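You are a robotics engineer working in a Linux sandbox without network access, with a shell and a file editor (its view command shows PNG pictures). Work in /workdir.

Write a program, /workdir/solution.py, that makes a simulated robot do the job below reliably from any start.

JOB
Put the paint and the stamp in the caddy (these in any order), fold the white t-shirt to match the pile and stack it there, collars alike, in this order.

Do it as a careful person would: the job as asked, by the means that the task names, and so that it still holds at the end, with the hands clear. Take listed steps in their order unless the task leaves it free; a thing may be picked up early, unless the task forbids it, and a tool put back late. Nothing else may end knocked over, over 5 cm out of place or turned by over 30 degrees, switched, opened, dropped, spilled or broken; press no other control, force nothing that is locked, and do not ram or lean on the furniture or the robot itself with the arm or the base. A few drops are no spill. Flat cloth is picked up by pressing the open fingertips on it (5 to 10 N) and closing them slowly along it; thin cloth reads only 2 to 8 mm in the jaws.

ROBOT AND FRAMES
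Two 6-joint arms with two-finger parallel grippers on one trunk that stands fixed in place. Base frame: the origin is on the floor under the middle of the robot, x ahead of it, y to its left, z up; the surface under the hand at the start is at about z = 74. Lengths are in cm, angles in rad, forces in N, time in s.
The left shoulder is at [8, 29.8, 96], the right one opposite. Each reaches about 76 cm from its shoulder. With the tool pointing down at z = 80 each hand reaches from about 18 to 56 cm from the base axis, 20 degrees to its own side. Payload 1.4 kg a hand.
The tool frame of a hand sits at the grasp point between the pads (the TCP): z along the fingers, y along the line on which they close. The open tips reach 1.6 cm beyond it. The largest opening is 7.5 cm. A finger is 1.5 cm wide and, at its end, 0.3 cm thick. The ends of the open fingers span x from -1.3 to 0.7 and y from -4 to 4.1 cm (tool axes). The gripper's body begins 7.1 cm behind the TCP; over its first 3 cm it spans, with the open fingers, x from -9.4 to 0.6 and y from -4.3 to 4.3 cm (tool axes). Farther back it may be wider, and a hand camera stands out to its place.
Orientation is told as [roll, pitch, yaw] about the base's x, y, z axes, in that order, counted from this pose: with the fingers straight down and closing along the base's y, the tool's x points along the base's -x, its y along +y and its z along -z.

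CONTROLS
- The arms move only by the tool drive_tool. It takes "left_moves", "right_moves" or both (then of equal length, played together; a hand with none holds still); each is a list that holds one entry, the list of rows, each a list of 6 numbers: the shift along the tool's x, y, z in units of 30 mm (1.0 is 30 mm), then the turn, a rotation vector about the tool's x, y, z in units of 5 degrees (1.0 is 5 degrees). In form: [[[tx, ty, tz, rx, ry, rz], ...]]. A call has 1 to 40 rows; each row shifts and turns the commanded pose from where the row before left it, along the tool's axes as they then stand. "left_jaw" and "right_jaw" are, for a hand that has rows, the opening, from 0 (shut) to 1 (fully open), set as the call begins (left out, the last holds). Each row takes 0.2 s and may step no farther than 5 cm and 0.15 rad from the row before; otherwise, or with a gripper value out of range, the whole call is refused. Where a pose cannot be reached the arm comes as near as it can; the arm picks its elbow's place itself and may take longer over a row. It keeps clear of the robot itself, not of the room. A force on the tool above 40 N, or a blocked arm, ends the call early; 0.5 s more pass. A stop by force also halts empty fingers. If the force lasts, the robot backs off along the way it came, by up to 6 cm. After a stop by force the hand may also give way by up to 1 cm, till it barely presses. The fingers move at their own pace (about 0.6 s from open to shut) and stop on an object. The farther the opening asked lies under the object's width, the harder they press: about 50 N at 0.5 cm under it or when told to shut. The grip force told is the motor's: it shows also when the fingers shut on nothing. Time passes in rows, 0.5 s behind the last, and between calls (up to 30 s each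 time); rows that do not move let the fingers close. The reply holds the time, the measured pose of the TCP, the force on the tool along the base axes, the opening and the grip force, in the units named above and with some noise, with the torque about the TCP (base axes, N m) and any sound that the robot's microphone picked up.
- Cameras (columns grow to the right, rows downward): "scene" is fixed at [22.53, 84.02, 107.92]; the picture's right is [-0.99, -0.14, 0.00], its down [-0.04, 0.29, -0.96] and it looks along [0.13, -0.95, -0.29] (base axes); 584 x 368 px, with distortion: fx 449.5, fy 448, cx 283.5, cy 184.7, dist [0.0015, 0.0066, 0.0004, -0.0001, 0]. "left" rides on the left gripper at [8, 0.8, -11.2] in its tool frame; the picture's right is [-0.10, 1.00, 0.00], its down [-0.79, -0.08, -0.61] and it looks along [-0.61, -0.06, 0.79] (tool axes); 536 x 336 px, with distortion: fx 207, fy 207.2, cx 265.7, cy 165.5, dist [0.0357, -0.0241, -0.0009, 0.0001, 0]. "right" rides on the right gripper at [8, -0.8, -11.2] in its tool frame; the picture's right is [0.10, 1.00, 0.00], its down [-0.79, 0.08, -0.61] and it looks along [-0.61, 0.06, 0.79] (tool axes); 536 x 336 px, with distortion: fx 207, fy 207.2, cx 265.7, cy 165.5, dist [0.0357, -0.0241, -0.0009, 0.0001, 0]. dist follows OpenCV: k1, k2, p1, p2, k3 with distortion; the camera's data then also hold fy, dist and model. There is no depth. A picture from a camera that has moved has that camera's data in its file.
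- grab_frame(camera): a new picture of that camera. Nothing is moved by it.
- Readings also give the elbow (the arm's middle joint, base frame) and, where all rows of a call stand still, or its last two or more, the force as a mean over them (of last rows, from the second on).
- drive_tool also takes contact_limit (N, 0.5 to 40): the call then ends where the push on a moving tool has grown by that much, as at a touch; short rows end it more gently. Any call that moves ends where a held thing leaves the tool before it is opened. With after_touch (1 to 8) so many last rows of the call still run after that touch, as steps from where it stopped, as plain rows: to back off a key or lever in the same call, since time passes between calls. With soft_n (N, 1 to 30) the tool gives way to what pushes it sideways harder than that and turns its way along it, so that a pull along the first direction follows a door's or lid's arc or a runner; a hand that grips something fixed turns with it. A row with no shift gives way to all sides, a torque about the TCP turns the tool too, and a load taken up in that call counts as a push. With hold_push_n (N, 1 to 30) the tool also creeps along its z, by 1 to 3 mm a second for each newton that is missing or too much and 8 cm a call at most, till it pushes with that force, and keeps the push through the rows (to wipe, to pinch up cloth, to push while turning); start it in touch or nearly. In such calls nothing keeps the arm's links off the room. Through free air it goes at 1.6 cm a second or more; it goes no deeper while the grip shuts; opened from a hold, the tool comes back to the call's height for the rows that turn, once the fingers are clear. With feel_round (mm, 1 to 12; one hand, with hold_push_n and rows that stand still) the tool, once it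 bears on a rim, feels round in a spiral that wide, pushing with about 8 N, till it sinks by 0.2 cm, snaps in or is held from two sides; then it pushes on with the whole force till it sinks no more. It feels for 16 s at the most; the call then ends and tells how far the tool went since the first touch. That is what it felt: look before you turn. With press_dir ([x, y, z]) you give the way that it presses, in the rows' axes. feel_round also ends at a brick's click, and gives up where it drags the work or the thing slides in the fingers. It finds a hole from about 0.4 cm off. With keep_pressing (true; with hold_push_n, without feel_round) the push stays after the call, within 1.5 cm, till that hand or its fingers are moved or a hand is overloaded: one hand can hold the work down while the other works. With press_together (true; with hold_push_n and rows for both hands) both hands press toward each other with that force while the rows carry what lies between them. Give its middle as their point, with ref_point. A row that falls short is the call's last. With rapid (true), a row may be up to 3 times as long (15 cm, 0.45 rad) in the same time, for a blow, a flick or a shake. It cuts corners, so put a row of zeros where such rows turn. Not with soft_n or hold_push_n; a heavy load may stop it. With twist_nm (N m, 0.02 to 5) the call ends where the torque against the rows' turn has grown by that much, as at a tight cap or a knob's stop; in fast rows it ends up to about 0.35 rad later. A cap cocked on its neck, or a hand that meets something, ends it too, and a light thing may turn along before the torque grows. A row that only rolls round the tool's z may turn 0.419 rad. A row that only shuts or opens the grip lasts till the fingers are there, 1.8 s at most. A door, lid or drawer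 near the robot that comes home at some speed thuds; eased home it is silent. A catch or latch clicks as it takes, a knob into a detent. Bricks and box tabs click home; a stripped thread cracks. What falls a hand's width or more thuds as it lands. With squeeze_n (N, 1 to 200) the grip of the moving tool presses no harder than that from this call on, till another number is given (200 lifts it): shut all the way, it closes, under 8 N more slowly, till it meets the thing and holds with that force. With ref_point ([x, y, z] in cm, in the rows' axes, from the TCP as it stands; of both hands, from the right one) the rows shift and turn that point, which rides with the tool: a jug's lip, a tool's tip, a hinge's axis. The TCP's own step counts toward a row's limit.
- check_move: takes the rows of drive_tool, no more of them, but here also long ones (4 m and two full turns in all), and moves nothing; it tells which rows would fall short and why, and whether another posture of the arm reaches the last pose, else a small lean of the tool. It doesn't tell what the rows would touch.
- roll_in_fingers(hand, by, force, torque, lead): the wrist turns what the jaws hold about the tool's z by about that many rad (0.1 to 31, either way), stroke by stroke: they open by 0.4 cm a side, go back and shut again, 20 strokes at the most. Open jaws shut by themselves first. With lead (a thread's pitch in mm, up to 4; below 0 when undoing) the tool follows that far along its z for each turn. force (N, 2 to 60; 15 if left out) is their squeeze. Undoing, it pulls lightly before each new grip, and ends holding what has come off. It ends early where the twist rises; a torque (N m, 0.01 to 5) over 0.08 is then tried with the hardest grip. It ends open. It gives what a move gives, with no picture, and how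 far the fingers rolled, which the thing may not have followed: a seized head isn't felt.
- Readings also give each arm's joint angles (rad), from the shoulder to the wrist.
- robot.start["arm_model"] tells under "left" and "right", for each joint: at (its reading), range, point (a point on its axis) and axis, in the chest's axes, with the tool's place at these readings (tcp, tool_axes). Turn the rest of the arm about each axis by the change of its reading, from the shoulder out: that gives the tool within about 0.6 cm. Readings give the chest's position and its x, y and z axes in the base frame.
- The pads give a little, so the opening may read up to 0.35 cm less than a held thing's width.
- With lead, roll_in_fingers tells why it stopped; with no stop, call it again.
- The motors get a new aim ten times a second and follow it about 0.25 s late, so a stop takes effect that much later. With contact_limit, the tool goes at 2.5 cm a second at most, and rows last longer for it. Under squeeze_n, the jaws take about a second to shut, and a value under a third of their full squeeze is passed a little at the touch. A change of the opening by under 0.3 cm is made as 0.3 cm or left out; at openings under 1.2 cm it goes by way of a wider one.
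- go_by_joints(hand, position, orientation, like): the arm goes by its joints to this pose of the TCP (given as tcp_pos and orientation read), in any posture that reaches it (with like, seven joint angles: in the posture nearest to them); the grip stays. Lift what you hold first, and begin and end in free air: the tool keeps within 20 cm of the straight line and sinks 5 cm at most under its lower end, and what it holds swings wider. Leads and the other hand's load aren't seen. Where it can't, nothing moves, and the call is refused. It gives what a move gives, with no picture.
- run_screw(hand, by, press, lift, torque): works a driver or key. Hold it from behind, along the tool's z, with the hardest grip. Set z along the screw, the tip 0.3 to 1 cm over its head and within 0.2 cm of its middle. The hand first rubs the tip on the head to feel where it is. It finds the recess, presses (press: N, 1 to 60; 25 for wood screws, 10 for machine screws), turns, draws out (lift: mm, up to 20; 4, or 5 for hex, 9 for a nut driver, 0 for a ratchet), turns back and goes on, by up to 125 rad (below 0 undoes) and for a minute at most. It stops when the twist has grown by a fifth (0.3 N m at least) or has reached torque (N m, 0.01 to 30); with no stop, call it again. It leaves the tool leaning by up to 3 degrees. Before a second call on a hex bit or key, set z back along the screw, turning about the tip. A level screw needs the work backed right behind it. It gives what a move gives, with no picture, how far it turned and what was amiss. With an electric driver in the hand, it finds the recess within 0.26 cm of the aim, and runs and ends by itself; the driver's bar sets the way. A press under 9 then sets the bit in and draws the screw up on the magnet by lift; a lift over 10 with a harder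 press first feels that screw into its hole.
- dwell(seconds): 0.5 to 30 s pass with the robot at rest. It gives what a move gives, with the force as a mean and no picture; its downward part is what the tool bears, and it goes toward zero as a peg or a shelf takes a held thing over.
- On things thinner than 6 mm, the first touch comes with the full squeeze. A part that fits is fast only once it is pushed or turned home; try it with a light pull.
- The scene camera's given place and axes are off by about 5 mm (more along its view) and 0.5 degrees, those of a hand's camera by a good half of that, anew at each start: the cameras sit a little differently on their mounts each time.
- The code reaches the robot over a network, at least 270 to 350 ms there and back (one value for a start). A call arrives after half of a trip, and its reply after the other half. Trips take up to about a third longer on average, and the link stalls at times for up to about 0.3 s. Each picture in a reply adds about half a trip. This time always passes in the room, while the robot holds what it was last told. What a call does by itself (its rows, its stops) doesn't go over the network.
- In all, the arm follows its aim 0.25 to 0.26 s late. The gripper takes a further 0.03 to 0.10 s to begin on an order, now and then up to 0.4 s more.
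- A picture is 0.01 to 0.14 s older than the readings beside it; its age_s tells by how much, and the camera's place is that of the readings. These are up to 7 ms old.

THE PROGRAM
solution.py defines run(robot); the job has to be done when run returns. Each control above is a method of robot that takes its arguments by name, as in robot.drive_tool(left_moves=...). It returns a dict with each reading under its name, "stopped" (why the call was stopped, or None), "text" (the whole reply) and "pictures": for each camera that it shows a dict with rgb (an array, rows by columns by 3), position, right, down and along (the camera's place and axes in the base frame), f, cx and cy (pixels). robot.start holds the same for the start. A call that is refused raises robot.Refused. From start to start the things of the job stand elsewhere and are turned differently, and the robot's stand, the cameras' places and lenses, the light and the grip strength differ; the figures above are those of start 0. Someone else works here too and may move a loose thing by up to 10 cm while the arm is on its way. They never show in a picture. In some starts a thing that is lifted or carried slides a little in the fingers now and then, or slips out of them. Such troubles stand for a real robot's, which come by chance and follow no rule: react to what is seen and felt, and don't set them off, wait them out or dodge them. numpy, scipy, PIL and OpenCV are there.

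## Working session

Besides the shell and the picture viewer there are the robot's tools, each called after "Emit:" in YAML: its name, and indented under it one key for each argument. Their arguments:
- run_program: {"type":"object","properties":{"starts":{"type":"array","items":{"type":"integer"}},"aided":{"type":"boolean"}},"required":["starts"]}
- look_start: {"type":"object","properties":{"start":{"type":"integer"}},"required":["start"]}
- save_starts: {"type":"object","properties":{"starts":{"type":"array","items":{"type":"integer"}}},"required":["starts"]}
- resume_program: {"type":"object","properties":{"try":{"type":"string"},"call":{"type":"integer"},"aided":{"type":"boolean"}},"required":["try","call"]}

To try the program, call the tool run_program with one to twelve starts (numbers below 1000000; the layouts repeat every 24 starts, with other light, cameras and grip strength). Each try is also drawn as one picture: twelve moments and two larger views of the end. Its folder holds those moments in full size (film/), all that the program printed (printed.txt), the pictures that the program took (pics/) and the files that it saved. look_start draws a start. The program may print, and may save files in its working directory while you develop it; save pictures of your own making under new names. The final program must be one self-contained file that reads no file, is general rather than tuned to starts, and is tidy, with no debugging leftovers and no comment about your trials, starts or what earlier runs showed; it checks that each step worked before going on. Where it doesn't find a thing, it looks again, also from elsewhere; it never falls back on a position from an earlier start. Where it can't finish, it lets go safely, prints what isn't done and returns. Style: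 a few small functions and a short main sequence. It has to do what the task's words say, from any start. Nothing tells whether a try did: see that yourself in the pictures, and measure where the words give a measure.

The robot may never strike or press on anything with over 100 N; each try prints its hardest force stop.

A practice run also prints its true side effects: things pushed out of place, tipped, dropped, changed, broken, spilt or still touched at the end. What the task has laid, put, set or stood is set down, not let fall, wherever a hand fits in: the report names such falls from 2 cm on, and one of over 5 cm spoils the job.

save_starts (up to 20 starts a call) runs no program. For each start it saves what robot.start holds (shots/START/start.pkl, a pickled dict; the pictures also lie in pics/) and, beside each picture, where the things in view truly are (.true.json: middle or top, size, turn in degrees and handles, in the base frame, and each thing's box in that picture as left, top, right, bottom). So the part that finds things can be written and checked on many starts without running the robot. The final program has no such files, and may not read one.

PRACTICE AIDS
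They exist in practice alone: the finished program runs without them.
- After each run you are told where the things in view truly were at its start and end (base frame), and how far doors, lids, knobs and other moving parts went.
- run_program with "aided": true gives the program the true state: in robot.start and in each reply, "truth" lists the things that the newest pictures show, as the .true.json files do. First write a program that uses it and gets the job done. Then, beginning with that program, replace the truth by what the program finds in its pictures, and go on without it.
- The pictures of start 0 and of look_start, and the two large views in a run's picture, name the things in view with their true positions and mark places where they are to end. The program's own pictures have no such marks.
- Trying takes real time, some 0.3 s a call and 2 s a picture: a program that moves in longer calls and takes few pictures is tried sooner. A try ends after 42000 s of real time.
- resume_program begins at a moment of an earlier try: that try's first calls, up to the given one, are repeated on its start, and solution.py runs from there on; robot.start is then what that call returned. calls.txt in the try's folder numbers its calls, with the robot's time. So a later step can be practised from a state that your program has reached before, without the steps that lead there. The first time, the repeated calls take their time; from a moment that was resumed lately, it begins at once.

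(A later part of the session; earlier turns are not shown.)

View /workdir/dev/v.png

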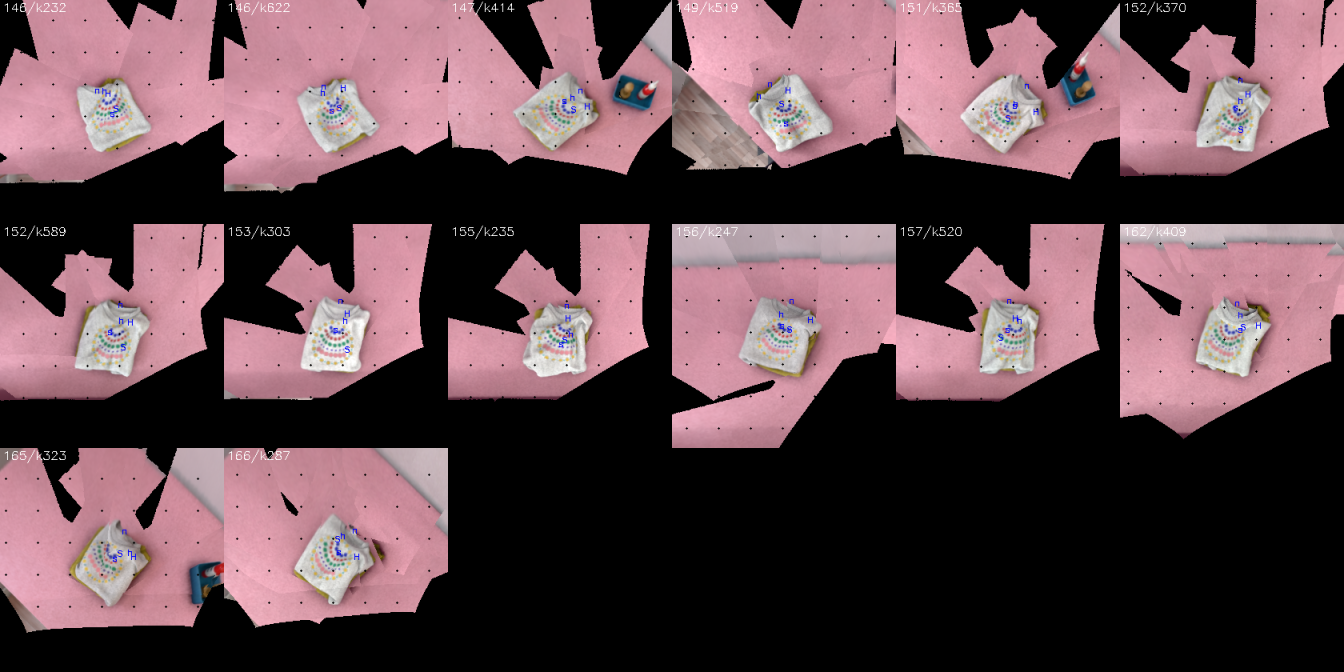

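```bash
cd /workdir/runs; for d in 039_start165 039_start166 039_start146; do echo "== $d"; awk '/^PACKET/{n++} {a[NR]=$0; if($1=="PACKET") last=NR} END{for(i=last;i<=NR;i++) print a[i]}' $d/log.txt | grep -E "^(push|see_again)" | cut -c1-250 | head -22; done
```

```text
== 039_start165
see_again (array([ 55.14, -32.99]), 334, np.float64(0.886435906065235)) TRUE [([55.0, -32.3, 77.1], -37.0), ([56.4, -32.5, 75.0], -40.0)]
push -10.93 right [ 64.37 -25.3   76.33] [-0.13 -0.26 -0.96] stroke [-6.31 -4.92] shift [-40.14 -29.01] turn -0.02
see_again (array([ 53.59, -31.58]), 143, np.float64(0.5534506536494549)) TRUE [([55.0, -32.3, 77.1], -37.0), ([56.4, -32.5, 75.0], -40.0)]
push 0.8 right [ 45.29 -21.15  76.67] [ 0.32 -0.24 -0.91] stroke [ 3.69 -7.1 ] shift [-34.59 -28.42] turn 0.16
see_again (array([ 57.37, -34.89]), 322, np.float64(0.6704303870319337)) TRUE [([58.6, -35.5, 77.1], -38.0), ([59.8, -35.5, 75.0], -41.0)]
push 0.79 right [ 48.49 -25.31  76.67] [ 0.32 -0.25 -0.91] stroke [ 2.32 -4.77] shift [-46.76 -28.69] turn 0.19
see_again (array([ 59.3 , -37.32]), 318, np.float64(0.7950494527514042)) TRUE [([60.6, -37.1, 77.1], -38.0), ([61.8, -37.1, 75.0], -41.0)]
push 0.79 right [ 50.75 -27.56  76.67] [ 0.3  -0.27 -0.91] stroke [ 2.3  -5.72] shift [-48.7  -26.26] turn 0.26
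see_again (array([ 62.15, -37.78]), 230, np.float64(0.6787248862580184)) TRUE [([63.5, -39.4, 77.1], -36.0), ([64.7, -39.0, 75.0], -39.0)]
push 0.78 right [ 52.08 -29.72  76.67] [ 0.31 -0.26 -0.91] stroke [ 1.08 -2.43] shift [-51.54 -25.79] turn 0.22
see_again (array([ 63.37, -39.87]), 329, np.float64(0.8524055136354988)) TRUE [([63.5, -39.4, 77.1], -36.0), ([64.7, -39.0, 75.0], -39.0)]
push -23.78 right [ 72.4  -32.5   76.33] [-0.15 -0.25 -0.96] stroke [-6.71 -4.36] shift [-46.37 -20.13] turn 0.07
see_again (array([ 62.82, -40.14]), -36, np.float64(0.8127806494333144)) TRUE [([63.5, -39.4, 77.1], -36.0), ([64.7, -39.0, 75.0], -39.0)]
push -24.0 right [ 71.68 -33.01  76.33] [-0.17 -0.24 -0.96] stroke [-7.06 -3.76] shift [-52.21 -23.44] turn 0.15
see_again (array([ 62.74, -40.39]), 322, np.float64(0.6942704821451688)) TRUE [([63.5, -39.4, 77.1], -36.0), ([64.7, -39.0, 75.0], -39.0)]
push -24.34 right [ 71.54 -33.35  76.33] [-0.18 -0.23 -0.96] stroke [-7.2  -3.49] shift [-52.14 -23.18] turn 0.19
see_again (array([ 62.63, -39.45]), 400, np.float64(0.7978118322797196)) TRUE [([63.5, -39.4, 77.1], -36.0), ([64.7, -39.0, 75.0], -39.0)]
push 0.8 right [ 54.95 -29.05  76.67] [ 0.26 -0.31 -0.91] stroke [ 2.02 -7.74] shift [-52.02 -24.13] turn 0.39
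see_again (array([ 66.75, -40.59]), 408, np.float64(0.6004360448207277)) TRUE [([67.5, -42.5, 77.1], -34.0), ([68.8, -42.1, 75.0], -37.0)]
push -32.12 right [ 75.45 -33.64  76.33] [-0.2  -0.22 -0.96] stroke [-7.4  -3.04] shift [-45.75 -17.41] turn 0.25
see_again (array([ 67.38, -42.81]), 253, np.float64(0.9958340088683967)) TRUE [([67.5, -42.5, 77.1], -34.0), ([68.8, -42.1, 75.0], -37.0)]
push -26.73 right [ 76.97 -34.24  76.33] [-0.09 -0.28 -0.96] stroke [-5.42 -5.89] shift [-32.38  -9.19] turn -0.18
== 039_start166
see_again (array([ 53.98, -28.91]), 308, np.float64(0.4537424705401057)) TRUE [([53.9, -30.5, 77.1], -38.0), ([55.3, -30.7, 75.0], -41.0)]
push 0.87 right [ 49.7  -16.18  76.65] [ 0.18 -0.23 -0.96] stroke [ 1.66 -7.82] shift [-28.98 -25.09] turn 0.08
see_again (array([ 56.36, -34.64]), 305, np.float64(0.7426043571559127)) TRUE [([56.3, -35.2, 77.1], -49.0), ([56.9, -35.8, 75.0], -51.0)]
push 0.84 right [ 52.02 -21.91  76.67] [ 0.23 -0.33 -0.91] stroke [ 1.33 -7.89] shift [-35.36 -21.36] turn 0.12
see_again (array([ 57.7 , -40.83]), 318, np.float64(0.621921226584918)) TRUE [([58.6, -41.2, 77.1], -42.0), ([59.7, -41.6, 75.0], -45.0)]
push 0.78 right [ 51.77 -28.17  76.67] [ 0.3  -0.27 -0.91] stroke [ 0.83 -2.05] shift [-36.7  -17.17] turn -0.09
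see_again (array([ 59.03, -39.51]), 399, np.float64(0.4076904071564794)) TRUE [([58.7, -41.3, 77.1], -43.0), ([59.7, -41.6, 75.0], -45.0)]
push 0.8 right [ 54.37 -26.67  76.67] [ 0.26 -0.31 -0.91] stroke [ 1.67 -6.92] shift [-38.03 -16.49] turn 0.05
see_again (array([ 59.74, -46.01]), 320, np.float64(0.5953121248472925)) TRUE [([60.2, -46.1, 77.1], -43.0), ([61.2, -46.3, 75.0], -45.0)]
push -25.9 right [ 71.52 -41.5   76.33] [-0.19 -0.23 -0.96] stroke [-7.27 -3.34] shift [-38.74 -11.99] turn -0.14
see_again (array([ 59.66, -44.93]), 400, np.float64(0.7261385660846655)) TRUE [([60.2, -46.1, 77.1], -43.0), ([61.2, -46.3, 75.0], -45.0)]
push 0.78 right [ 53.05 -33.64  76.67] [ 0.26 -0.31 -0.91] stroke [ 0.3 -1.2] shift [-38.66 -11.07] turn 0.04
see_again (array([ 59.5 , -45.97]), 319, np.float64(0.589378473453271)) TRUE [([60.2, -46.1, 77.1], -43.0), ([61.2, -46.3, 75.0], -45.0)]
push -25.76 right [ 71.17 -41.58  76.33] [-0.19 -0.22 -0.96] stroke [-7.36 -3.14] shift [-38.5  -12.03] turn -0.11
see_again (array([ 59.95, -45.14]), 395, np.float64(0.7777654520061331)) TRUE [([60.2, -46.1, 77.1], -43.0), ([61.2, -46.3, 75.0], -45.0)]
push 0.79 right [ 54.67 -33.12  76.67] [ 0.23 -0.33 -0.91] stroke [ 0.68 -4.4 ] shift [-40.95 -10.86] turn 0.14
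see_again (array([ 60.82, -48.62]), 323, np.float64(0.5774713547342915)) TRUE [([61.4, -48.6, 77.1], -40.0), ([62.7, -48.7, 75.0], -42.0)]
push -27.38 right [ 72.8  -43.86  76.33] [-0.18 -0.24 -0.96] stroke [-7.1  -3.69] shift [-39.82  -9.38] turn -0.19
see_again (array([ 61.05, -48.04]), 321, np.float64(0.518409360144083)) TRUE [([61.4, -48.6, 77.1], -40.0), ([62.7, -48.7, 75.0], -42.0)]
push -28.11 right [ 72.9  -43.45  76.33] [-0.18 -0.23 -0.96] stroke [-7.22 -3.45] shift [-40.05  -9.96] turn -0.16
see_again (array([ 60.97, -48.29]), 283, np.float64(1.1328540242048322)) TRUE [([61.4, -48.6, 77.1], -40.0), ([62.7, -48.7, 75.0], -42.0)]
push 0.84 right [ 57.87 -35.98  76.65] [ 0.07 -0.29 -0.96] stroke [-1.76 -7.8 ] shift [-43.97  -7.71] turn 0.51
== 039_start146
see_again (array([ 42.74, -18.27]), 26, np.float64(0.5542228038543734)) TRUE [([44.4, -18.0, 77.1], 29.0), ([45.0, -17.6, 75.0], 27.0)]
push 1.09 right [40.58 -7.41 76.65] [ 0.13 -0.26 -0.96] stroke [ 1.23 -7.91] shift [  4.13 -26.6 ] turn -0.0
see_again (array([ 46.21, -24.83]), 25, np.float64(0.4574105976012252)) TRUE [([47.5, -24.4, 77.1], 27.0), ([48.2, -24.0, 75.0], 25.0)]
push 1.19 right [ 44.97 -13.62  76.65] [ 0.12 -0.27 -0.96] stroke [ 0.26 -8.  ] shift [  0.66 -20.04] turn 0.02
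see_again (array([ 49.26, -31.53]), 20, np.float64(0.47619161287988837)) TRUE [([50.2, -31.2, 77.1], 23.0), ([51.0, -30.5, 75.0], 22.0)]
push 1.38 right [ 48.58 -20.4   76.65] [ 0.1  -0.28 -0.96] stroke [-0.79 -7.96] shift [ -2.39 -13.34] turn 0.1
see_again (array([ 51.59, -38.5 ]), 18, np.float64(0.5008666929477018)) TRUE [([52.4, -38.0, 77.1], 19.0), ([53.3, -37.0, 75.0], 18.0)]
push 1.31 right [ 50.7  -27.55  76.65] [ 0.09 -0.28 -0.96] stroke [-0.95 -6.89] shift [-4.72 -6.37] turn 0.14
see_again (array([ 52.54, -44.71]), 18, np.float64(0.4743109387345342)) TRUE [([53.1, -44.1, 77.1], 21.0), ([54.0, -43.3, 75.0], 20.0)]
push 0.8 right [ 48.01 -34.95  76.65] [ 0.09 -0.28 -0.96] stroke [-0.11 -0.87] shift [-5.67 -0.16] turn 0.13
see_again (array([ 52.6 , -45.38]), 23, np.float64(0.4872592346638493)) TRUE [([53.5, -44.9, 77.1], 23.0), ([54.3, -44.2, 75.0], 22.0)]
push -19.61 right [ 61.47 -52.66  76.4 ] [ 0.  0. -1.] stroke [-3.53  3.05] shift [-5.73  0.52] turn 0.05
see_again (array([ 53.25, -45.3 ]), 24, np.float64(0.3518013463827734)) TRUE [([53.5, -44.9, 77.1], 23.0), ([54.3, -44.2, 75.0], 22.0)]
push -20.36 right [ 61.9  -52.59  76.4 ] [ 0.  0. -1.] stroke [-3.97  3.32] shift [-6.38  0.44] turn 0.03
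see_again (array([ 53.19, -45.24]), 24, np.float64(0.3767697061242916)) TRUE [([53.5, -44.9, 77.1], 23.0), ([54.3, -44.2, 75.0], 22.0)]
push -20.32 right [ 61.94 -52.54  76.4 ] [ 0.  0. -1.] stroke [-3.84  3.28] shift [-6.32  0.38] turn 0.04
see_again (array([ 53.03, -46.06]), -64, np.float64(0.7109303633259074)) TRUE [([53.5, -44.9, 77.1], 23.0), ([54.3, -44.2, 75.0], 22.0)]
push -20.26 right [ 61.41 -53.31  76.4 ] [ 0.  0. -1.] stroke [-4.4   3.44] shift [-6.16  1.2 ] turn -0.0
see_again (array([ 53.  , -45.52]), 22, np.float64(0.5024423259842891)) TRUE [([53.5, -44.9, 77.1], 23.0), ([54.3, -44.2, 75.0], 22.0)]
push -20.43 right [ 62.69 -53.5   76.33] [-0.11  0.27 -0.96] stroke [-3.64  3.36] shift [-6.13  0.65] turn 0.08
see_again (array([ 53.17, -45.23]), 24, np.float64(0.337428790596622)) TRUE [([53.5, -44.9, 77.1], 23.0), ([54.3, -44.2, 75.0], 22.0)]
push -20.28 right [ 61.91 -52.52  76.4 ] [ 0.  0. -1.] stroke [-3.84  3.27] shift [-6.3   0.37] turn 0.04
```

```bash
cd /workdir/runs; for d in 039_start149 039_start147 039_start151 039_start156 039_start162; do echo "== $d"; awk '/^PACKET/{n++} {a[NR]=$0; if($1=="PACKET") last=NR} END{for(i=last;i<=NR;i++) print a[i]}' $d/log.txt | grep -E "^(push|see_again|MISSED|plan_slide)" | cut -c1-250 | head -22; done
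```

```text
== 039_start149
see_again (array([ 35.2 , -19.97]), 388, np.float64(0.8231197065707289)) TRUE [([37.2, -18.4, 77.1], 31.0), ([37.9, -17.9, 75.0], 29.0)]
push 0.99 right [36.83 -7.02 76.65] [ 0.14 -0.26 -0.96] stroke [ 0.29 -7.99] shift [ -6.2  -38.03] turn -1.06
see_again (array([ 35.9 , -26.63]), 372, np.float64(0.6423052615344864)) TRUE [([38.0, -25.3, 77.1], 7.0), ([38.5, -24.8, 75.0], 4.0)]
push 1.07 right [ 40.99 -14.6   76.65] [ 0.06 -0.29 -0.96] stroke [-1.89 -7.77] shift [ -6.9  -27.37] turn -0.78
see_again (array([ 33.76, -33.08]), 356, np.float64(0.4924767379405795)) TRUE [([36.1, -32.4, 77.1], -8.0), ([36.8, -32.3, 75.0], -11.0)]
push 1.12 right [ 41.6  -22.88  76.65] [-0.02 -0.29 -0.96] stroke [-2.26 -7.67] shift [ -6.76 -22.92] turn -0.51
see_again (array([ 30.6 , -38.28]), 331, np.float64(0.5856358897763551)) TRUE [([32.6, -38.2, 77.1], -33.0), ([34.1, -38.2, 75.0], -36.0)]
push 1.15 right [ 34.37 -28.16  76.65] [-0.14 -0.26 -0.96] stroke [-2.   -7.75] shift [ -5.6  -21.72] turn -0.07
see_again (array([ 28.57, -46.07]), 330, np.float64(0.9523199156255088)) TRUE [([30.2, -46.2, 77.1], -17.0), ([31.0, -46.3, 75.0], -20.0)]
push 1.29 right [ 34.14 -36.94  76.65] [-0.15 -0.26 -0.96] stroke [-3.82 -7.03] shift [ -7.57 -13.93] turn -0.05
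see_again (array([ 24.62, -53.72]), 347, np.float64(0.5261962412619885)) TRUE [([27.3, -53.7, 77.1], -18.0), ([28.1, -53.9, 75.0], -20.0)]
push 1.76 right [ 34.31 -44.97  76.65] [-0.07 -0.29 -0.96] stroke [-3.5  -4.38] shift [-3.62 -4.28] turn -0.35
see_again (array([ 22.34, -58.13]), 339, np.float64(0.6457124192048072)) TRUE [([24.5, -57.6, 77.1], -26.0), ([25.8, -57.6, 75.0], -28.0)]
push 1.07 right [ 32.36 -50.57  76.65] [-0.11 -0.28 -0.96] stroke [-5.86 -5.45] shift [-15.34   0.13] turn -0.2
see_again (array([ 16.63, -63.02]), 328, np.float64(0.7273392457571962)) TRUE [([18.6, -63.0, 77.1], -33.0), ([20.3, -62.9, 75.0], -35.0)]
push 1.67 right [ 28.   -67.87  76.4 ] [ 0.  0. -1.] stroke [-7.44  2.95] shift [-7.63  3.02] turn -0.01
see_again (array([  8.85, -59.33]), 335, np.float64(0.5743566302729168)) TRUE [([10.8, -59.4, 77.1], -32.0), ([12.3, -59.2, 75.0], -34.0)]
push 1.79 right [ 18.88 -67.88  76.65] [-0.27  0.12 -0.96] stroke [-3.7   2.06] shift [-3.7   2.06] turn -0.14
see_again (array([  5.84, -56.58]), 331, np.float64(0.5482753633348703)) TRUE [([7.5, -56.6, 77.1], -37.0), ([8.9, -56.6, 75.0], -40.0)]
plan_slide (np.float64(0.18), np.float64(0.51), 'right', array([ 42.53, -66.28,  77.44]), array([-0.04, -0.48, -0.88]), array([ 47.08, -22.84,  77.44]), array([ 47.08, -22.84,  77.44]))
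== 039_start147
see_again (array([ 40.75, -39.39]), 305, np.float64(0.4390221524256333)) TRUE [([41.3, -40.7, 77.1], -48.0), ([42.0, -41.4, 75.0], -50.0)]
push 0.98 right [ 50.27 -34.78  76.55] [-0.12 -0.09 -0.99] stroke [-6.01 -5.28] shift [-25.75 -22.61] turn -0.27
see_again (array([ 34.56, -43.32]), 300, np.float64(0.4680354030701645)) TRUE [([35.4, -44.6, 77.1], -58.0), ([36.0, -45.4, 75.0], -60.0)]
push 1.09 right [ 43.6  -37.6   76.65] [-0.26 -0.15 -0.96] stroke [-5.79 -5.53] shift [-19.56 -18.68] turn -0.17
see_again (array([ 28.98, -48.31]), 303, np.float64(0.629762175631484)) TRUE [([29.6, -49.3, 77.1], -52.0), ([30.0, -50.3, 75.0], -54.0)]
push 1.17 right [ 38.58 -43.46  76.65] [-0.25 -0.16 -0.96] stroke [-6.08 -5.2 ] shift [-15.98 -13.69] turn -0.23
see_again (array([ 23.44, -52.68]), 295, np.float64(0.6188739899350584)) TRUE [([23.4, -53.4, 77.1], -60.0), ([24.1, -54.2, 75.0], -62.0)]
push 1.34 right [ 33.11 -48.11  76.65] [-0.27 -0.12 -0.96] stroke [-6.89 -4.06] shift [-12.44  -7.32] turn -0.08
see_again (array([ 17.15, -56.53]), 293, np.float64(0.6535960576579567)) TRUE [([17.2, -57.1, 77.1], -61.0), ([18.0, -57.8, 75.0], -63.0)]
push 1.69 right [ 27.22 -52.88  76.65] [-0.27 -0.12 -0.96] stroke [-7.36 -3.13] shift [-8.15 -3.47] turn -0.06
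see_again (array([ 10.91, -60.37]), 290, np.float64(0.46999023143328006)) TRUE [([11.1, -60.0, 77.1], -62.0), ([11.8, -60.8, 75.0], -64.0)]
push 1.5 right [ 20.09 -70.23  76.55] [-0.05  0.14 -0.99] stroke [-3.23  3.09] shift [-3.91  2.37] turn -0.01
see_again (array([  8.77, -58.93]), 293, np.float64(0.48529263809147755)) TRUE [([9.3, -58.1, 77.1], -61.0), ([10.0, -58.8, 75.0], -62.0)]
push 1.72 right [ 17.65 -68.67  76.55] [-0.06  0.14 -0.99] stroke [-3.75  3.28] shift [-3.83  3.19] turn -0.05
see_again (array([  6.65, -55.98]), 470, np.float64(0.3711736671878041)) TRUE [([7.0, -55.4, 77.1], -62.0), ([7.8, -56.0, 75.0], -64.0)]
plan_slide (np.float64(0.17), np.float64(0.11), 'right', array([ 44.9 , -63.53,  77.4 ]), array([-0.17, -0.54, -0.83]), array([57.5, -8.8, 77.4]), array([57.5, -8.8, 77.4]))
== 039_start151
see_again (array([ 37.8 , -38.69]), 308, np.float64(0.4059527026209408)) TRUE [([39.9, -40.1, 77.1], -47.0), ([40.6, -40.7, 75.0], -49.0)]
push 1.3 right [ 45.94 -32.15  76.55] [-0.12 -0.09 -0.99] stroke [-4.91 -6.31] shift [ -8.8  -11.31] turn -0.21
see_again (array([ 34.14, -45.49]), 306, np.float64(0.8375234130816509)) TRUE [([35.1, -46.5, 77.1], -45.0), ([36.0, -47.0, 75.0], -47.0)]
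push 1.79 right [ 43.41 -40.07  76.65] [-0.24 -0.17 -0.96] stroke [-5.14 -4.51] shift [-5.14 -4.51] turn -0.16
see_again (array([ 29.38, -49.35]), 307, np.float64(0.6897826391051536)) TRUE [([30.6, -50.1, 77.1], -49.0), ([31.2, -50.9, 75.0], -51.0)]
push 1.38 right [ 41.74 -47.99  76.65] [-0.24 -0.18 -0.96] stroke [-7.85 -1.56] shift [-8.81  2.04] turn -0.18
see_again (array([ 22.72, -50.77]), 290, np.float64(0.6548842833814138)) TRUE [([23.7, -52.0, 77.1], -64.0), ([24.5, -52.5, 75.0], -66.0)]
push 1.74 right [ 31.18 -60.89  76.55] [-0.05  0.14 -0.99] stroke [-2.14  3.45] shift [-2.14  3.45] turn 0.11
see_again (array([ 19.12, -47.13]), 299, np.float64(0.7956463633208273)) TRUE [([20.4, -48.2, 77.1], -58.0), ([21.0, -49.0, 75.0], -60.0)]
push -1.28 right [  6.09 -46.41  76.42] [ 0.36  0.2  -0.91] stroke [1.44 0.08] shift [ 1.46 -0.19] turn -0.04
see_again (array([ 19.51, -47.3 ]), 296, np.float64(0.6797871124708393)) TRUE [([20.4, -48.2, 77.1], -58.0), ([21.0, -49.0, 75.0], -60.0)]
push 1.7 right [  7.82 -48.7   76.57] [ 0.44  0.22 -0.87] stroke [1.06 0.01] shift [ 1.06 -0.02] turn 0.01
see_again (array([ 19.76, -47.47]), 297, np.float64(0.758994842118854)) TRUE [([20.6, -48.2, 77.1], -59.0), ([21.2, -48.9, 75.0], -61.0)]
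plan_slide (np.float64(0.21), np.float64(0.24), 'right', array([ 46.26, -61.02,  77.35]), array([ 0.6 ,  0.24, -0.76]), array([ 61.01, -28.02,  77.35]), array([ 61.01, -28.02,  77.35]))
== 039_start156
see_again (array([ 59.12, -20.29]), 341, np.float64(0.20358511900262236)) TRUE [([59.6, -20.1, 77.1], -20.0), ([60.4, -19.9, 75.0], -22.0)]
plan_slide (np.float64(0.33), np.float64(0.21), 'right', array([ 55.9 , -21.83,  79.87]), array([ 0.19,  0.04, -0.98]), array([ 32.47, -30.35,  79.87]), array([ 32.47, -30.35,  79.87]))
see_again None TRUE [([59.6, -20.1, 77.1], -20.0), ([60.4, -19.9, 75.0], -22.0)]
see_again None TRUE [([59.6, -20.1, 77.1], -20.0), ([60.4, -19.9, 75.0], -22.0)]
see_again (array([ 55.52, -20.12]), 442, np.float64(0.7298687539903613)) TRUE [([59.6, -20.1, 77.1], -20.0), ([60.4, -19.9, 75.0], -22.0)]
push -12.93 left [ 62.08 -10.04  76.67] [-0.06 -0.4  -0.91] stroke [-4.45 -6.65] shift [-21.36  -7.77] turn -0.06
see_again (array([ 52.9 , -22.64]), 325, np.float64(0.8928402636116047)) TRUE [([59.6, -20.1, 77.1], -20.0), ([60.4, -19.9, 75.0], -22.0)]
push -11.96 right [ 58.54 -14.13  76.4 ] [ 0.  0. -1.] stroke [-6.99 -3.89] shift [-18.74  -5.25] turn 0.42
see_again (array([ 51.98, -22.62]), 327, np.float64(0.8655336404238512)) TRUE [([59.6, -20.1, 77.1], -20.0), ([60.4, -19.9, 75.0], -22.0)]
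push -10.22 right [ 57.64 -14.13  76.4 ] [ 0.  0. -1.] stroke [-6.83 -4.16] shift [-17.81  -5.27] turn 0.38
see_again (array([ 51.24, -23.66]), -24, np.float64(0.9056470074291441)) TRUE [([58.2, -21.2, 77.1], -13.0), ([59.1, -21.2, 75.0], -16.0)]
push -7.24 right [ 57.69 -14.52  76.33] [-0.12 -0.27 -0.96] stroke [-6.13 -5.14] shift [-17.07  -4.23] turn 0.23
see_again (array([ 51.84, -23.49]), 366, np.float64(1.0414823696530087)) TRUE [([58.2, -21.2, 77.1], -13.0), ([59.1, -21.2, 75.0], -16.0)]
push 0.84 right [ 52.45 -34.17  76.65] [-0.03  0.29 -0.96] stroke [-2.83  4.65] shift [-17.68  -4.4 ] turn -0.29
see_again (array([ 53.04, -20.42]), 341, np.float64(0.7788203468581831)) TRUE [([58.1, -19.8, 77.1], -23.0), ([59.0, -19.5, 75.0], -25.0)]
push -11.53 right [ 59.59 -11.05  76.33] [-0.1  -0.28 -0.96] stroke [-5.61 -5.7 ] shift [-18.87  -7.46] turn 0.13
see_again (array([ 50.73, -20.56]), -61, np.float64(1.1177993928916152)) TRUE [([58.1, -19.8, 77.1], -23.0), ([59.0, -19.5, 75.0], -25.0)]
push 0.85 right [44.29 -9.63 76.65] [ 0.15 -0.26 -0.96] stroke [ 0.4  -6.24] shift [-16.56  -7.33] turn 0.86
see_again (array([ 51.97, -21.25]), 433, np.float64(1.031660748467528)) TRUE [([58.1, -19.8, 77.1], -23.0), ([59.0, -19.5, 75.0], -25.0)]
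push -8.74 right [ 58.56 -11.77  76.33] [-0.09 -0.28 -0.96] stroke [-5.41 -5.89] shift [-17.8   -6.63] turn 0.1
see_again (array([ 51.65, -20.63]), -141, np.float64(1.1364749233265283)) TRUE [([58.1, -19.8, 77.1], -23.0), ([59.0, -19.5, 75.0], -25.0)]
push 0.8 right [ 43.42 -10.97  76.65] [ 0.19 -0.23 -0.96] stroke [ 0.69 -2.87] shift [-17.48  -7.25] turn 0.69
== 039_start162
see_again None TRUE [([51.9, -11.7, 77.1], -18.0), ([52.8, -11.6, 75.0], -21.0)]
see_again None TRUE [([51.9, -11.7, 77.1], -18.0), ([52.8, -11.6, 75.0], -21.0)]
see_again (array([ 50.25, -10.53]), 344, np.float64(0.30150841040809)) TRUE [([51.9, -11.7, 77.1], -18.0), ([52.8, -11.6, 75.0], -21.0)]
push 0.84 right [39.14 -2.56 76.67] [ 0.39 -0.11 -0.91] stroke [ 2.63 -2.37] shift [ -4.35 -10.11] turn 0.03
see_again (array([ 50.55, -12.2 ]), 339, np.float64(0.5447628156262488)) TRUE [([52.4, -12.2, 77.1], -19.0), ([53.1, -11.8, 75.0], -21.0)]
push 0.84 right [39.43 -5.78 76.65] [ 0.28 -0.11 -0.96] stroke [ 2.05 -2.21] shift [-4.65 -8.44] turn 0.11
see_again (array([ 52.38, -12.14]), 339, np.float64(0.7010446680393964)) TRUE [([53.0, -12.4, 77.1], -19.0), ([53.6, -12.0, 75.0], -21.0)]
push 0.8 right [40.23 -7.81 76.67] [ 0.38 -0.14 -0.91] stroke [ 1.19 -1.26] shift [-6.47 -8.49] turn 0.11
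see_again (array([ 51.85, -12.48]), 339, np.float64(0.6004840128013543)) TRUE [([53.5, -12.5, 77.1], -18.0), ([54.1, -12.2, 75.0], -20.0)]
push 0.81 right [40.04 -7.84 76.65] [ 0.28 -0.11 -0.96] stroke [ 1.31 -1.41] shift [-5.95 -8.16] turn 0.11
see_again (array([ 52.14, -12.68]), 344, np.float64(0.6964699693143552)) TRUE [([53.5, -12.5, 77.1], -18.0), ([54.1, -12.2, 75.0], -20.0)]
push -7.66 left [58.57 -3.18 76.67] [-0.11 -0.39 -0.91] stroke [-4.94 -6.29] shift [-6.24 -7.96] turn 0.02
see_again (array([ 52.85, -12.32]), 342, np.float64(0.5381492935781036)) TRUE [([53.5, -12.5, 77.1], -18.0), ([54.1, -12.2, 75.0], -20.0)]
push -9.63 left [59.24 -2.92 76.67] [-0.12 -0.39 -0.91] stroke [-5.13 -6.14] shift [-6.95 -8.32] turn 0.05
see_again (array([ 52.55, -11.69]), 248, np.float64(0.49606805790619657)) TRUE [([53.5, -12.5, 77.1], -18.0), ([54.1, -12.2, 75.0], -20.0)]
push 0.81 right [40.83 -6.82 76.65] [ 0.27 -0.11 -0.96] stroke [ 1.44 -1.58] shift [-6.64 -8.95] turn 0.12
see_again (array([ 52.8 , -12.81]), 345, np.float64(0.723811146603246)) TRUE [([54.1, -12.7, 77.1], -18.0), ([54.7, -12.4, 75.0], -20.0)]
push -9.77 left [59.87 -3.46 76.67] [-0.11 -0.39 -0.91] stroke [-5.27 -6.02] shift [-6.9  -7.82] turn 0.01
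see_again (array([ 53.29, -12.37]), 342, np.float64(0.5531933440826452)) TRUE [([54.1, -12.7, 77.1], -18.0), ([54.7, -12.4, 75.0], -20.0)]
push -11.05 left [59.99 -3.08 76.67] [-0.12 -0.39 -0.91] stroke [-5.33 -5.96] shift [-7.39 -8.26] turn 0.05
see_again (array([ 53.14, -11.95]), 248, np.float64(0.5544663569947216)) TRUE [([54.1, -12.7, 77.1], -18.0), ([54.7, -12.4, 75.0], -20.0)]
push 0.8 right [41.31 -7.37 76.65] [ 0.27 -0.11 -0.96] stroke [ 1.08 -1.2 ] shift [-7.24 -8.69] turn 0.13
```

```bash
cd /workdir/dev; cat p5_things.py; cat p4_survey.py; grep -h "^PLAN" ../runs/039_*/log.txt | cut -c1-160
```

```text
# ---------------------------------------------------------------- finding the rigid things

def rounded_box(half_length, half_width, corner, height):
    arcs = np.arange(0.1, 6.3, np.pi / 12)
    outline = np.sign(way(arcs).T) * [half_length - corner, half_width - corner] + corner * way(arcs).T
    return np.column_stack([outline, np.full(len(arcs), height)])


def turned_shape(*rings):
    return np.vstack([rounded_box(radius, radius, radius, height) for radius, height in rings])


class Kind:
    """What a thing looks like: its colour, the hull of its coloured parts, its half width and height."""

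    def __init__(self, name, colour, hull, radius, height, loose=False):
        self.name, self.colour, self.hull = name, colour, hull
        self.radius, self.height, self.loose = radius, height, loose


PAINT = Kind("paint", scarlet, turned_shape((1.5, 0), (1.5, 4.0), (1.5, 5.2), (1.1, 5.8)), 1.5, 9.4, loose=True)
STAMP = Kind("stamp", wooden, turned_shape((1.9, 0), (1.9, 1.3), (1.4, 5), (0.8, 6.1)), 1.9, 6.2, loose=True)
CADDY = Kind("caddy", teal, np.vstack([rounded_box(6.3, 4.05, 1, 0), rounded_box(6.5, 4.25, 1, 3.5)]), 4.25, 3.5)
PILE = Kind("pile", yellow, np.array([(a, side * b, height) for side in (1, -1) for height in (0.6, 3.6)
                                      for a, b in ((-10.5, 7.5), (-9.3, 8.5), (7.8, 8.5), (10.8, 4.8))]), 9.5, 4.2)
STACK = Kind("pile", lambda hues: yellow(hues) | white(hues), np.vstack([PILE.hull, rounded_box(10.8, 9.5, 2, 5.8)]), 9.5, 8.0)


class Thing:
    """A rigid thing where it was seen: the middle of its footprint and the heading of its long side."""

    def __init__(self, kind, place, lying=False):
        self.kind, self.xy, self.yaw, self.lying = kind, np.array(place[:2]), place[2], lying
        self.site = Site(self.xy, self.yaw)
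        self.misfit = np.inf

    def hull(self):
        points = self.kind.hull
        if self.lying:
            points = (points - 3.1 * UP) @ turn([0, -np.pi / 2, 0]) + self.kind.radius * UP
        return points @ turn(-UP * self.yaw) + at(self.xy, 0)

    def near(self, goal, distance, angle):
        return np.linalg.norm(self.xy - goal.xy) < distance and abs(wrap(self.yaw - goal.yaw)) < angle

    def posts(self):
        """Upright cylinders (x, y, radius, height) that stand for it as an obstacle."""
        kind = self.kind
        if not kind.loose:
            length, width = np.abs(kind.hull[:, :2]).max(0) - 2
            posts = [(a, b, 2.1, kind.height) for a in np.linspace(-length, length, 5) for b in (-width, 0, width)]
        elif self.lying:
            posts = [(a, 0, kind.radius if a < 2 else 0.8, 2 * kind.radius) for a in (-1.4, 1.4, kind.height - 3.9)]
        else:
            posts = [(0, 0, kind.radius, kind.height)]
        return np.array([(*self.site(a, b), r, h) for a, b, r, h in posts])


def coloured(view, kind):
    """The pixels that may show a kind: the print on the pile and the stamp's red rubber don't count."""
    hues = view.hues()
    mask = kind.colour(hues) * view.clear
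    if kind.loose:
        mask = mask * (cv2.blur(1.0 * yellow(hues), (25, 25)) < 0.2)
    if kind is PAINT:
        labels = cv2.connectedComponents(mask)[1]
        rims = cv2.dilate(labels.astype(np.uint16), np.ones((9, 9))) * (labels == 0)
        wood, rim = (np.bincount(rims.ravel(), w.ravel(), labels.max() + 1) for w in (wooden(hues), rims > 0))
        mask = mask * (wood < 0.25 * rim + 1)[labels]
    return mask


def likely_place(views, kind, table):
    """Where most views show the colour of a kind, with little of it round about."""
    grid, height, votes, count = table.grid, min(0.6 * kind.height, 4.5), 0.0, 0.3
    for view in views:
        eye = view.camera()[0]
        behind = eye[:2] + (grid.xy - eye[:2]) * (eye[2] - TABLE) / (eye[2] - TABLE - height)
        on_table = grid.value(table.inside, behind) > 0.5
        votes = votes + on_table * view.sample(coloured(view, kind), grid.points(height))
        count = count + on_table * view.sample(view.clear, grid.points(height))
    near, round_about = (cv2.GaussianBlur(votes / count, (0, 0), k * kind.radius / grid.cell) for k in (0.6, 2.5))
    score = near - round_about
    return grid.place(np.unravel_index(np.argmax(score), score.shape)) if score.max() > 0.08 else None


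def tangents(view, kind, xy):
    """Directions in the picture and how far the thing near xy reaches along them, where its edge is in sight."""
    hues, mask = view.hues(), coloured(view, kind)
    reach = 4.5 if kind.loose else kind.radius
    near = np.column_stack(view.pixels(turned_shape((reach, 0), (reach, min(kind.height, 6))) + at(xy, 0)))
    if np.abs(near).max() >= 999:
        return None
    region = cv2.fillConvexPoly(np.zeros_like(mask), cv2.convexHull(near.astype(np.int32)), 1) > 0
    labels = cv2.connectedComponents(mask)[1]
    within = np.bincount(labels[region], minlength=labels.max() + 1) * (np.arange(labels.max() + 1) > 0)
    keep = (within > max(6, 0.02 * within.max())) & (within > (0.5 if kind.loose else 0) * np.bincount(labels.ravel()))
    pixels = np.argwhere(keep[labels])[:, ::-1]
    if not len(pixels):
        return None
    hidden = (view.clear == 0) | (hues[..., 2] < -1.9) | (white(hues) & (kind is PILE))
    hidden = cv2.dilate(hidden.astype(np.uint8), np.ones((7, 7))) > 0
    corners = cv2.convexHull(pixels.astype(np.int32))[:, 0]
    directions = way(np.arange(24) * np.pi / 12).T
    ends = corners[np.argmax(corners @ directions.T, 0)]
    seen = ~hidden[ends[:, 1], ends[:, 0]]
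    return (directions[seen], (ends * directions).sum(1)[seen] + 0.5) if seen.sum() >= 5 else None


def pile_print(views, xy):
    """The middle of the print on the pile's top shirt, which lies toward the end without the collar; or None."""
    grid = Grid(xy - 20, xy + 20, 0.25)
    hues, seen = from_above(views, grid, PILE.height)
    spots = printed(grid, hues, largest(grid.closed(yellow(hues) & (seen > 0), 2)) & (seen > 0) & ~white(hues))
    return spots.mean(0) if len(spots) * grid.cell ** 2 > 4 else None


def find(views, kind, table, expected=None):
    """The place at which a kind's hull fits its outline in the views best; None if it isn't in sight."""
    xy = expected.xy if expected else likely_place(views, kind, table)
    sights = [(v, v.camera(), tangents(v, kind, xy)) for v in views] if xy is not None else []
    sights = [s for s in sights if s[2] is not None]
    if not sights:
        return None

    def misfit(place, lying):
        """The outline may be that of the upper part alone, as the caddy hides the foot of what stands in it."""
        hull, upper, gaps = Thing(kind, place, lying).hull(), kind.hull[:, 2] >= 3.5 * kind.loose, []
        for view, camera, (directions, ends) in sights:
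            beyond = np.column_stack(view.pixels(hull, camera, float)) @ directions.T - ends
            whole, part = beyond.max(0), beyond[upper].max(0)
            gaps.append(np.where(abs(whole) < abs(part), whole, part) * min(np.linalg.norm(hull[0] - camera[0]), 30) / 207)
        return np.concatenate(gaps + [0.02 * (place[:2] - xy)])

    starts = [(0.0, False)] + [(yaw, kind.loose) for yaw in np.arange(1, 9) * np.pi / 4]
    mark = pile_print(views, xy) if kind is PILE and not expected else None
    found = []
    for yaw, lying in [(expected.yaw, False)] if expected else starts:
        fit = least_squares(misfit, [*xy, yaw], args=(lying,), loss="soft_l1", f_scale=0.2, max_nfev=25, ftol=1e-3)
        thing = Thing(kind, fit.x, lying)
        thing.misfit = np.mean(np.minimum(np.abs(fit.fun), 1.5)) + 0.08 * lying
        if kind is PILE and not expected and (mark is None or thing.site.local(mark)[0] > -1):
            thing.misfit += 1
        found.append(thing)
    return min(found, key=lambda thing: thing.misfit)


class Table:
    """The table top as far as it was seen: how far inside its edge each place lies."""

    def __init__(self, views):
        self.grid = Grid((-15, -90), (90, 65), 0.5)
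        points = self.grid.points()
        for_it, seen = (sum(v.sample(v.clear * test(v.hues()), points) for v in views) for test in (bare, lambda hues: hues[..., 2] > -1.8))
        top = convex(largest(self.grid.opened(for_it > 0.7 * seen + 0.1, 2.5)))
        self.inside = -self.grid.distance(np.pad(top[1:-1, 1:-1], 1))


# ---------------------------------------------------------------- the first look round

TOUR = [(-10, 30, 27, 0, 0), (5, 44, 19, -55, 3), (20, 57, 17, 0, 30), (30, 45, 15, 65, 5),
        (35, 30, 27, 0, 0), (52, 50, 15, -30, 12), (55, 36, 25, -65, 0), (45, 33, 16, 20, -15)]
WIDE_TOUR = [(-30, 43, 20, 50, 2), (-45, 30, 27, 0, 0), (-80, 34, 25, 0, 0)]


def tour(rig):
    """Pictures of the whole table, from both hands."""
    views = []
    rig.travel({h: parked(h) for h in HANDS}, jaws={h: 7.5 for h in HANDS})
    for hand in HANDS:
        for stop in TOUR[::-1] + WIDE_TOUR if hand == "right" else TOUR:
            rig.travel({hand: outlook(hand, *stop)})
            views.append(rig.look(hand))
        rig.travel({hand: parked(hand)})
    return views


def survey(rig):
    """Look the table over and calibrate both arms on these pictures."""
    for widest in (5.5, 8.0, 11.0):
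        views = tour(rig)
        rig.cast = {h: colour_cast([v for v in views if v.hand == h]) for h in HANDS}
        calibrate(rig, views, widest)
        if calibrate(rig, views, 2.5) < 0.6:
            return views
    raise Failed("the arms could not be calibrated")
PLAN side 1 held -1 collar 1 pile [ 42. -18.] crease [30. 18.] 3.316125578789226 [  3.8   1.6   3.2   9.  279. ]
PLAN side 1 held -1 collar 1 pile [ 44. -18.] crease [30. 18.] 3.316125578789226 [  3.9   1.7   3.7  14.  273. ]
PLAN side 1 held -1 collar -1 pile [ 42. -40.] crease [38.  2.] 2.443460952792061 [ 5.6  5.4  2.2 52.  45. ]
PLAN side 1 held -1 collar -1 pile [ 54. -30.] crease [38.  2.] 2.443460952792061 [  6.9   5.2   0.1 105.   63. ]
PLAN side 1 held 1 collar 1 pile [ 36. -18.] crease [48. -8.] 3.316125578789226 [  8.5   6.2  -1.2  42.  556. ]
PLAN side 1 held -1 collar -1 pile [ 40. -40.] crease [ 46. -10.] 3.141592653589793 [ 4.8  8.6 -0.3 89.  27. ]
PLAN side 1 held -1 collar 1 pile [ 40. -18.] crease [32. 16.] 3.316125578789226 [  5.2   1.1   4.9   4.  227. ]
PLAN side 1 held -1 collar 1 pile [ 40. -18.] crease [32. 16.] 3.316125578789226 [  5.1   1.1   5.1   4.  228. ]
PLAN side 1 held -1 collar 1 pile [ 40. -18.] crease [32. 16.] 3.316125578789226 [  4.9   1.1   5.3   4.  228. ]
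PLAN side 1 held -1 collar 1 pile [ 40. -18.] crease [32. 16.] 3.316125578789226 [  4.6   1.1   5.    9.  227. ]
PLAN side 1 held -1 collar -1 pile [ 58. -20.] crease [30. 10.] 2.9670597283903604 [  4.    0.9   1.  112.    4. ]
PLAN side 1 held -1 collar 1 pile [ 40. -18.] crease [32. 16.] 3.316125578789226 [  5.5   1.    5.3   6.  223. ]
PLAN side 1 held -1 collar -1 pile [ 52. -12.] crease [32. 26.] 2.792526803190927 [ 2.4  0.5  3.7 17.  21. ]
PLAN side 1 held -1 collar -1 pile [ 54. -32.] crease [36. -4.] 2.443460952792061 [  7.5   9.6  -0.8 108.   56. ]
PLAN side 1 held -1 collar -1 pile [ 54. -30.] crease [36.  0.] 2.443460952792061 [  6.9   5.3   0.  107.   51. ]
```

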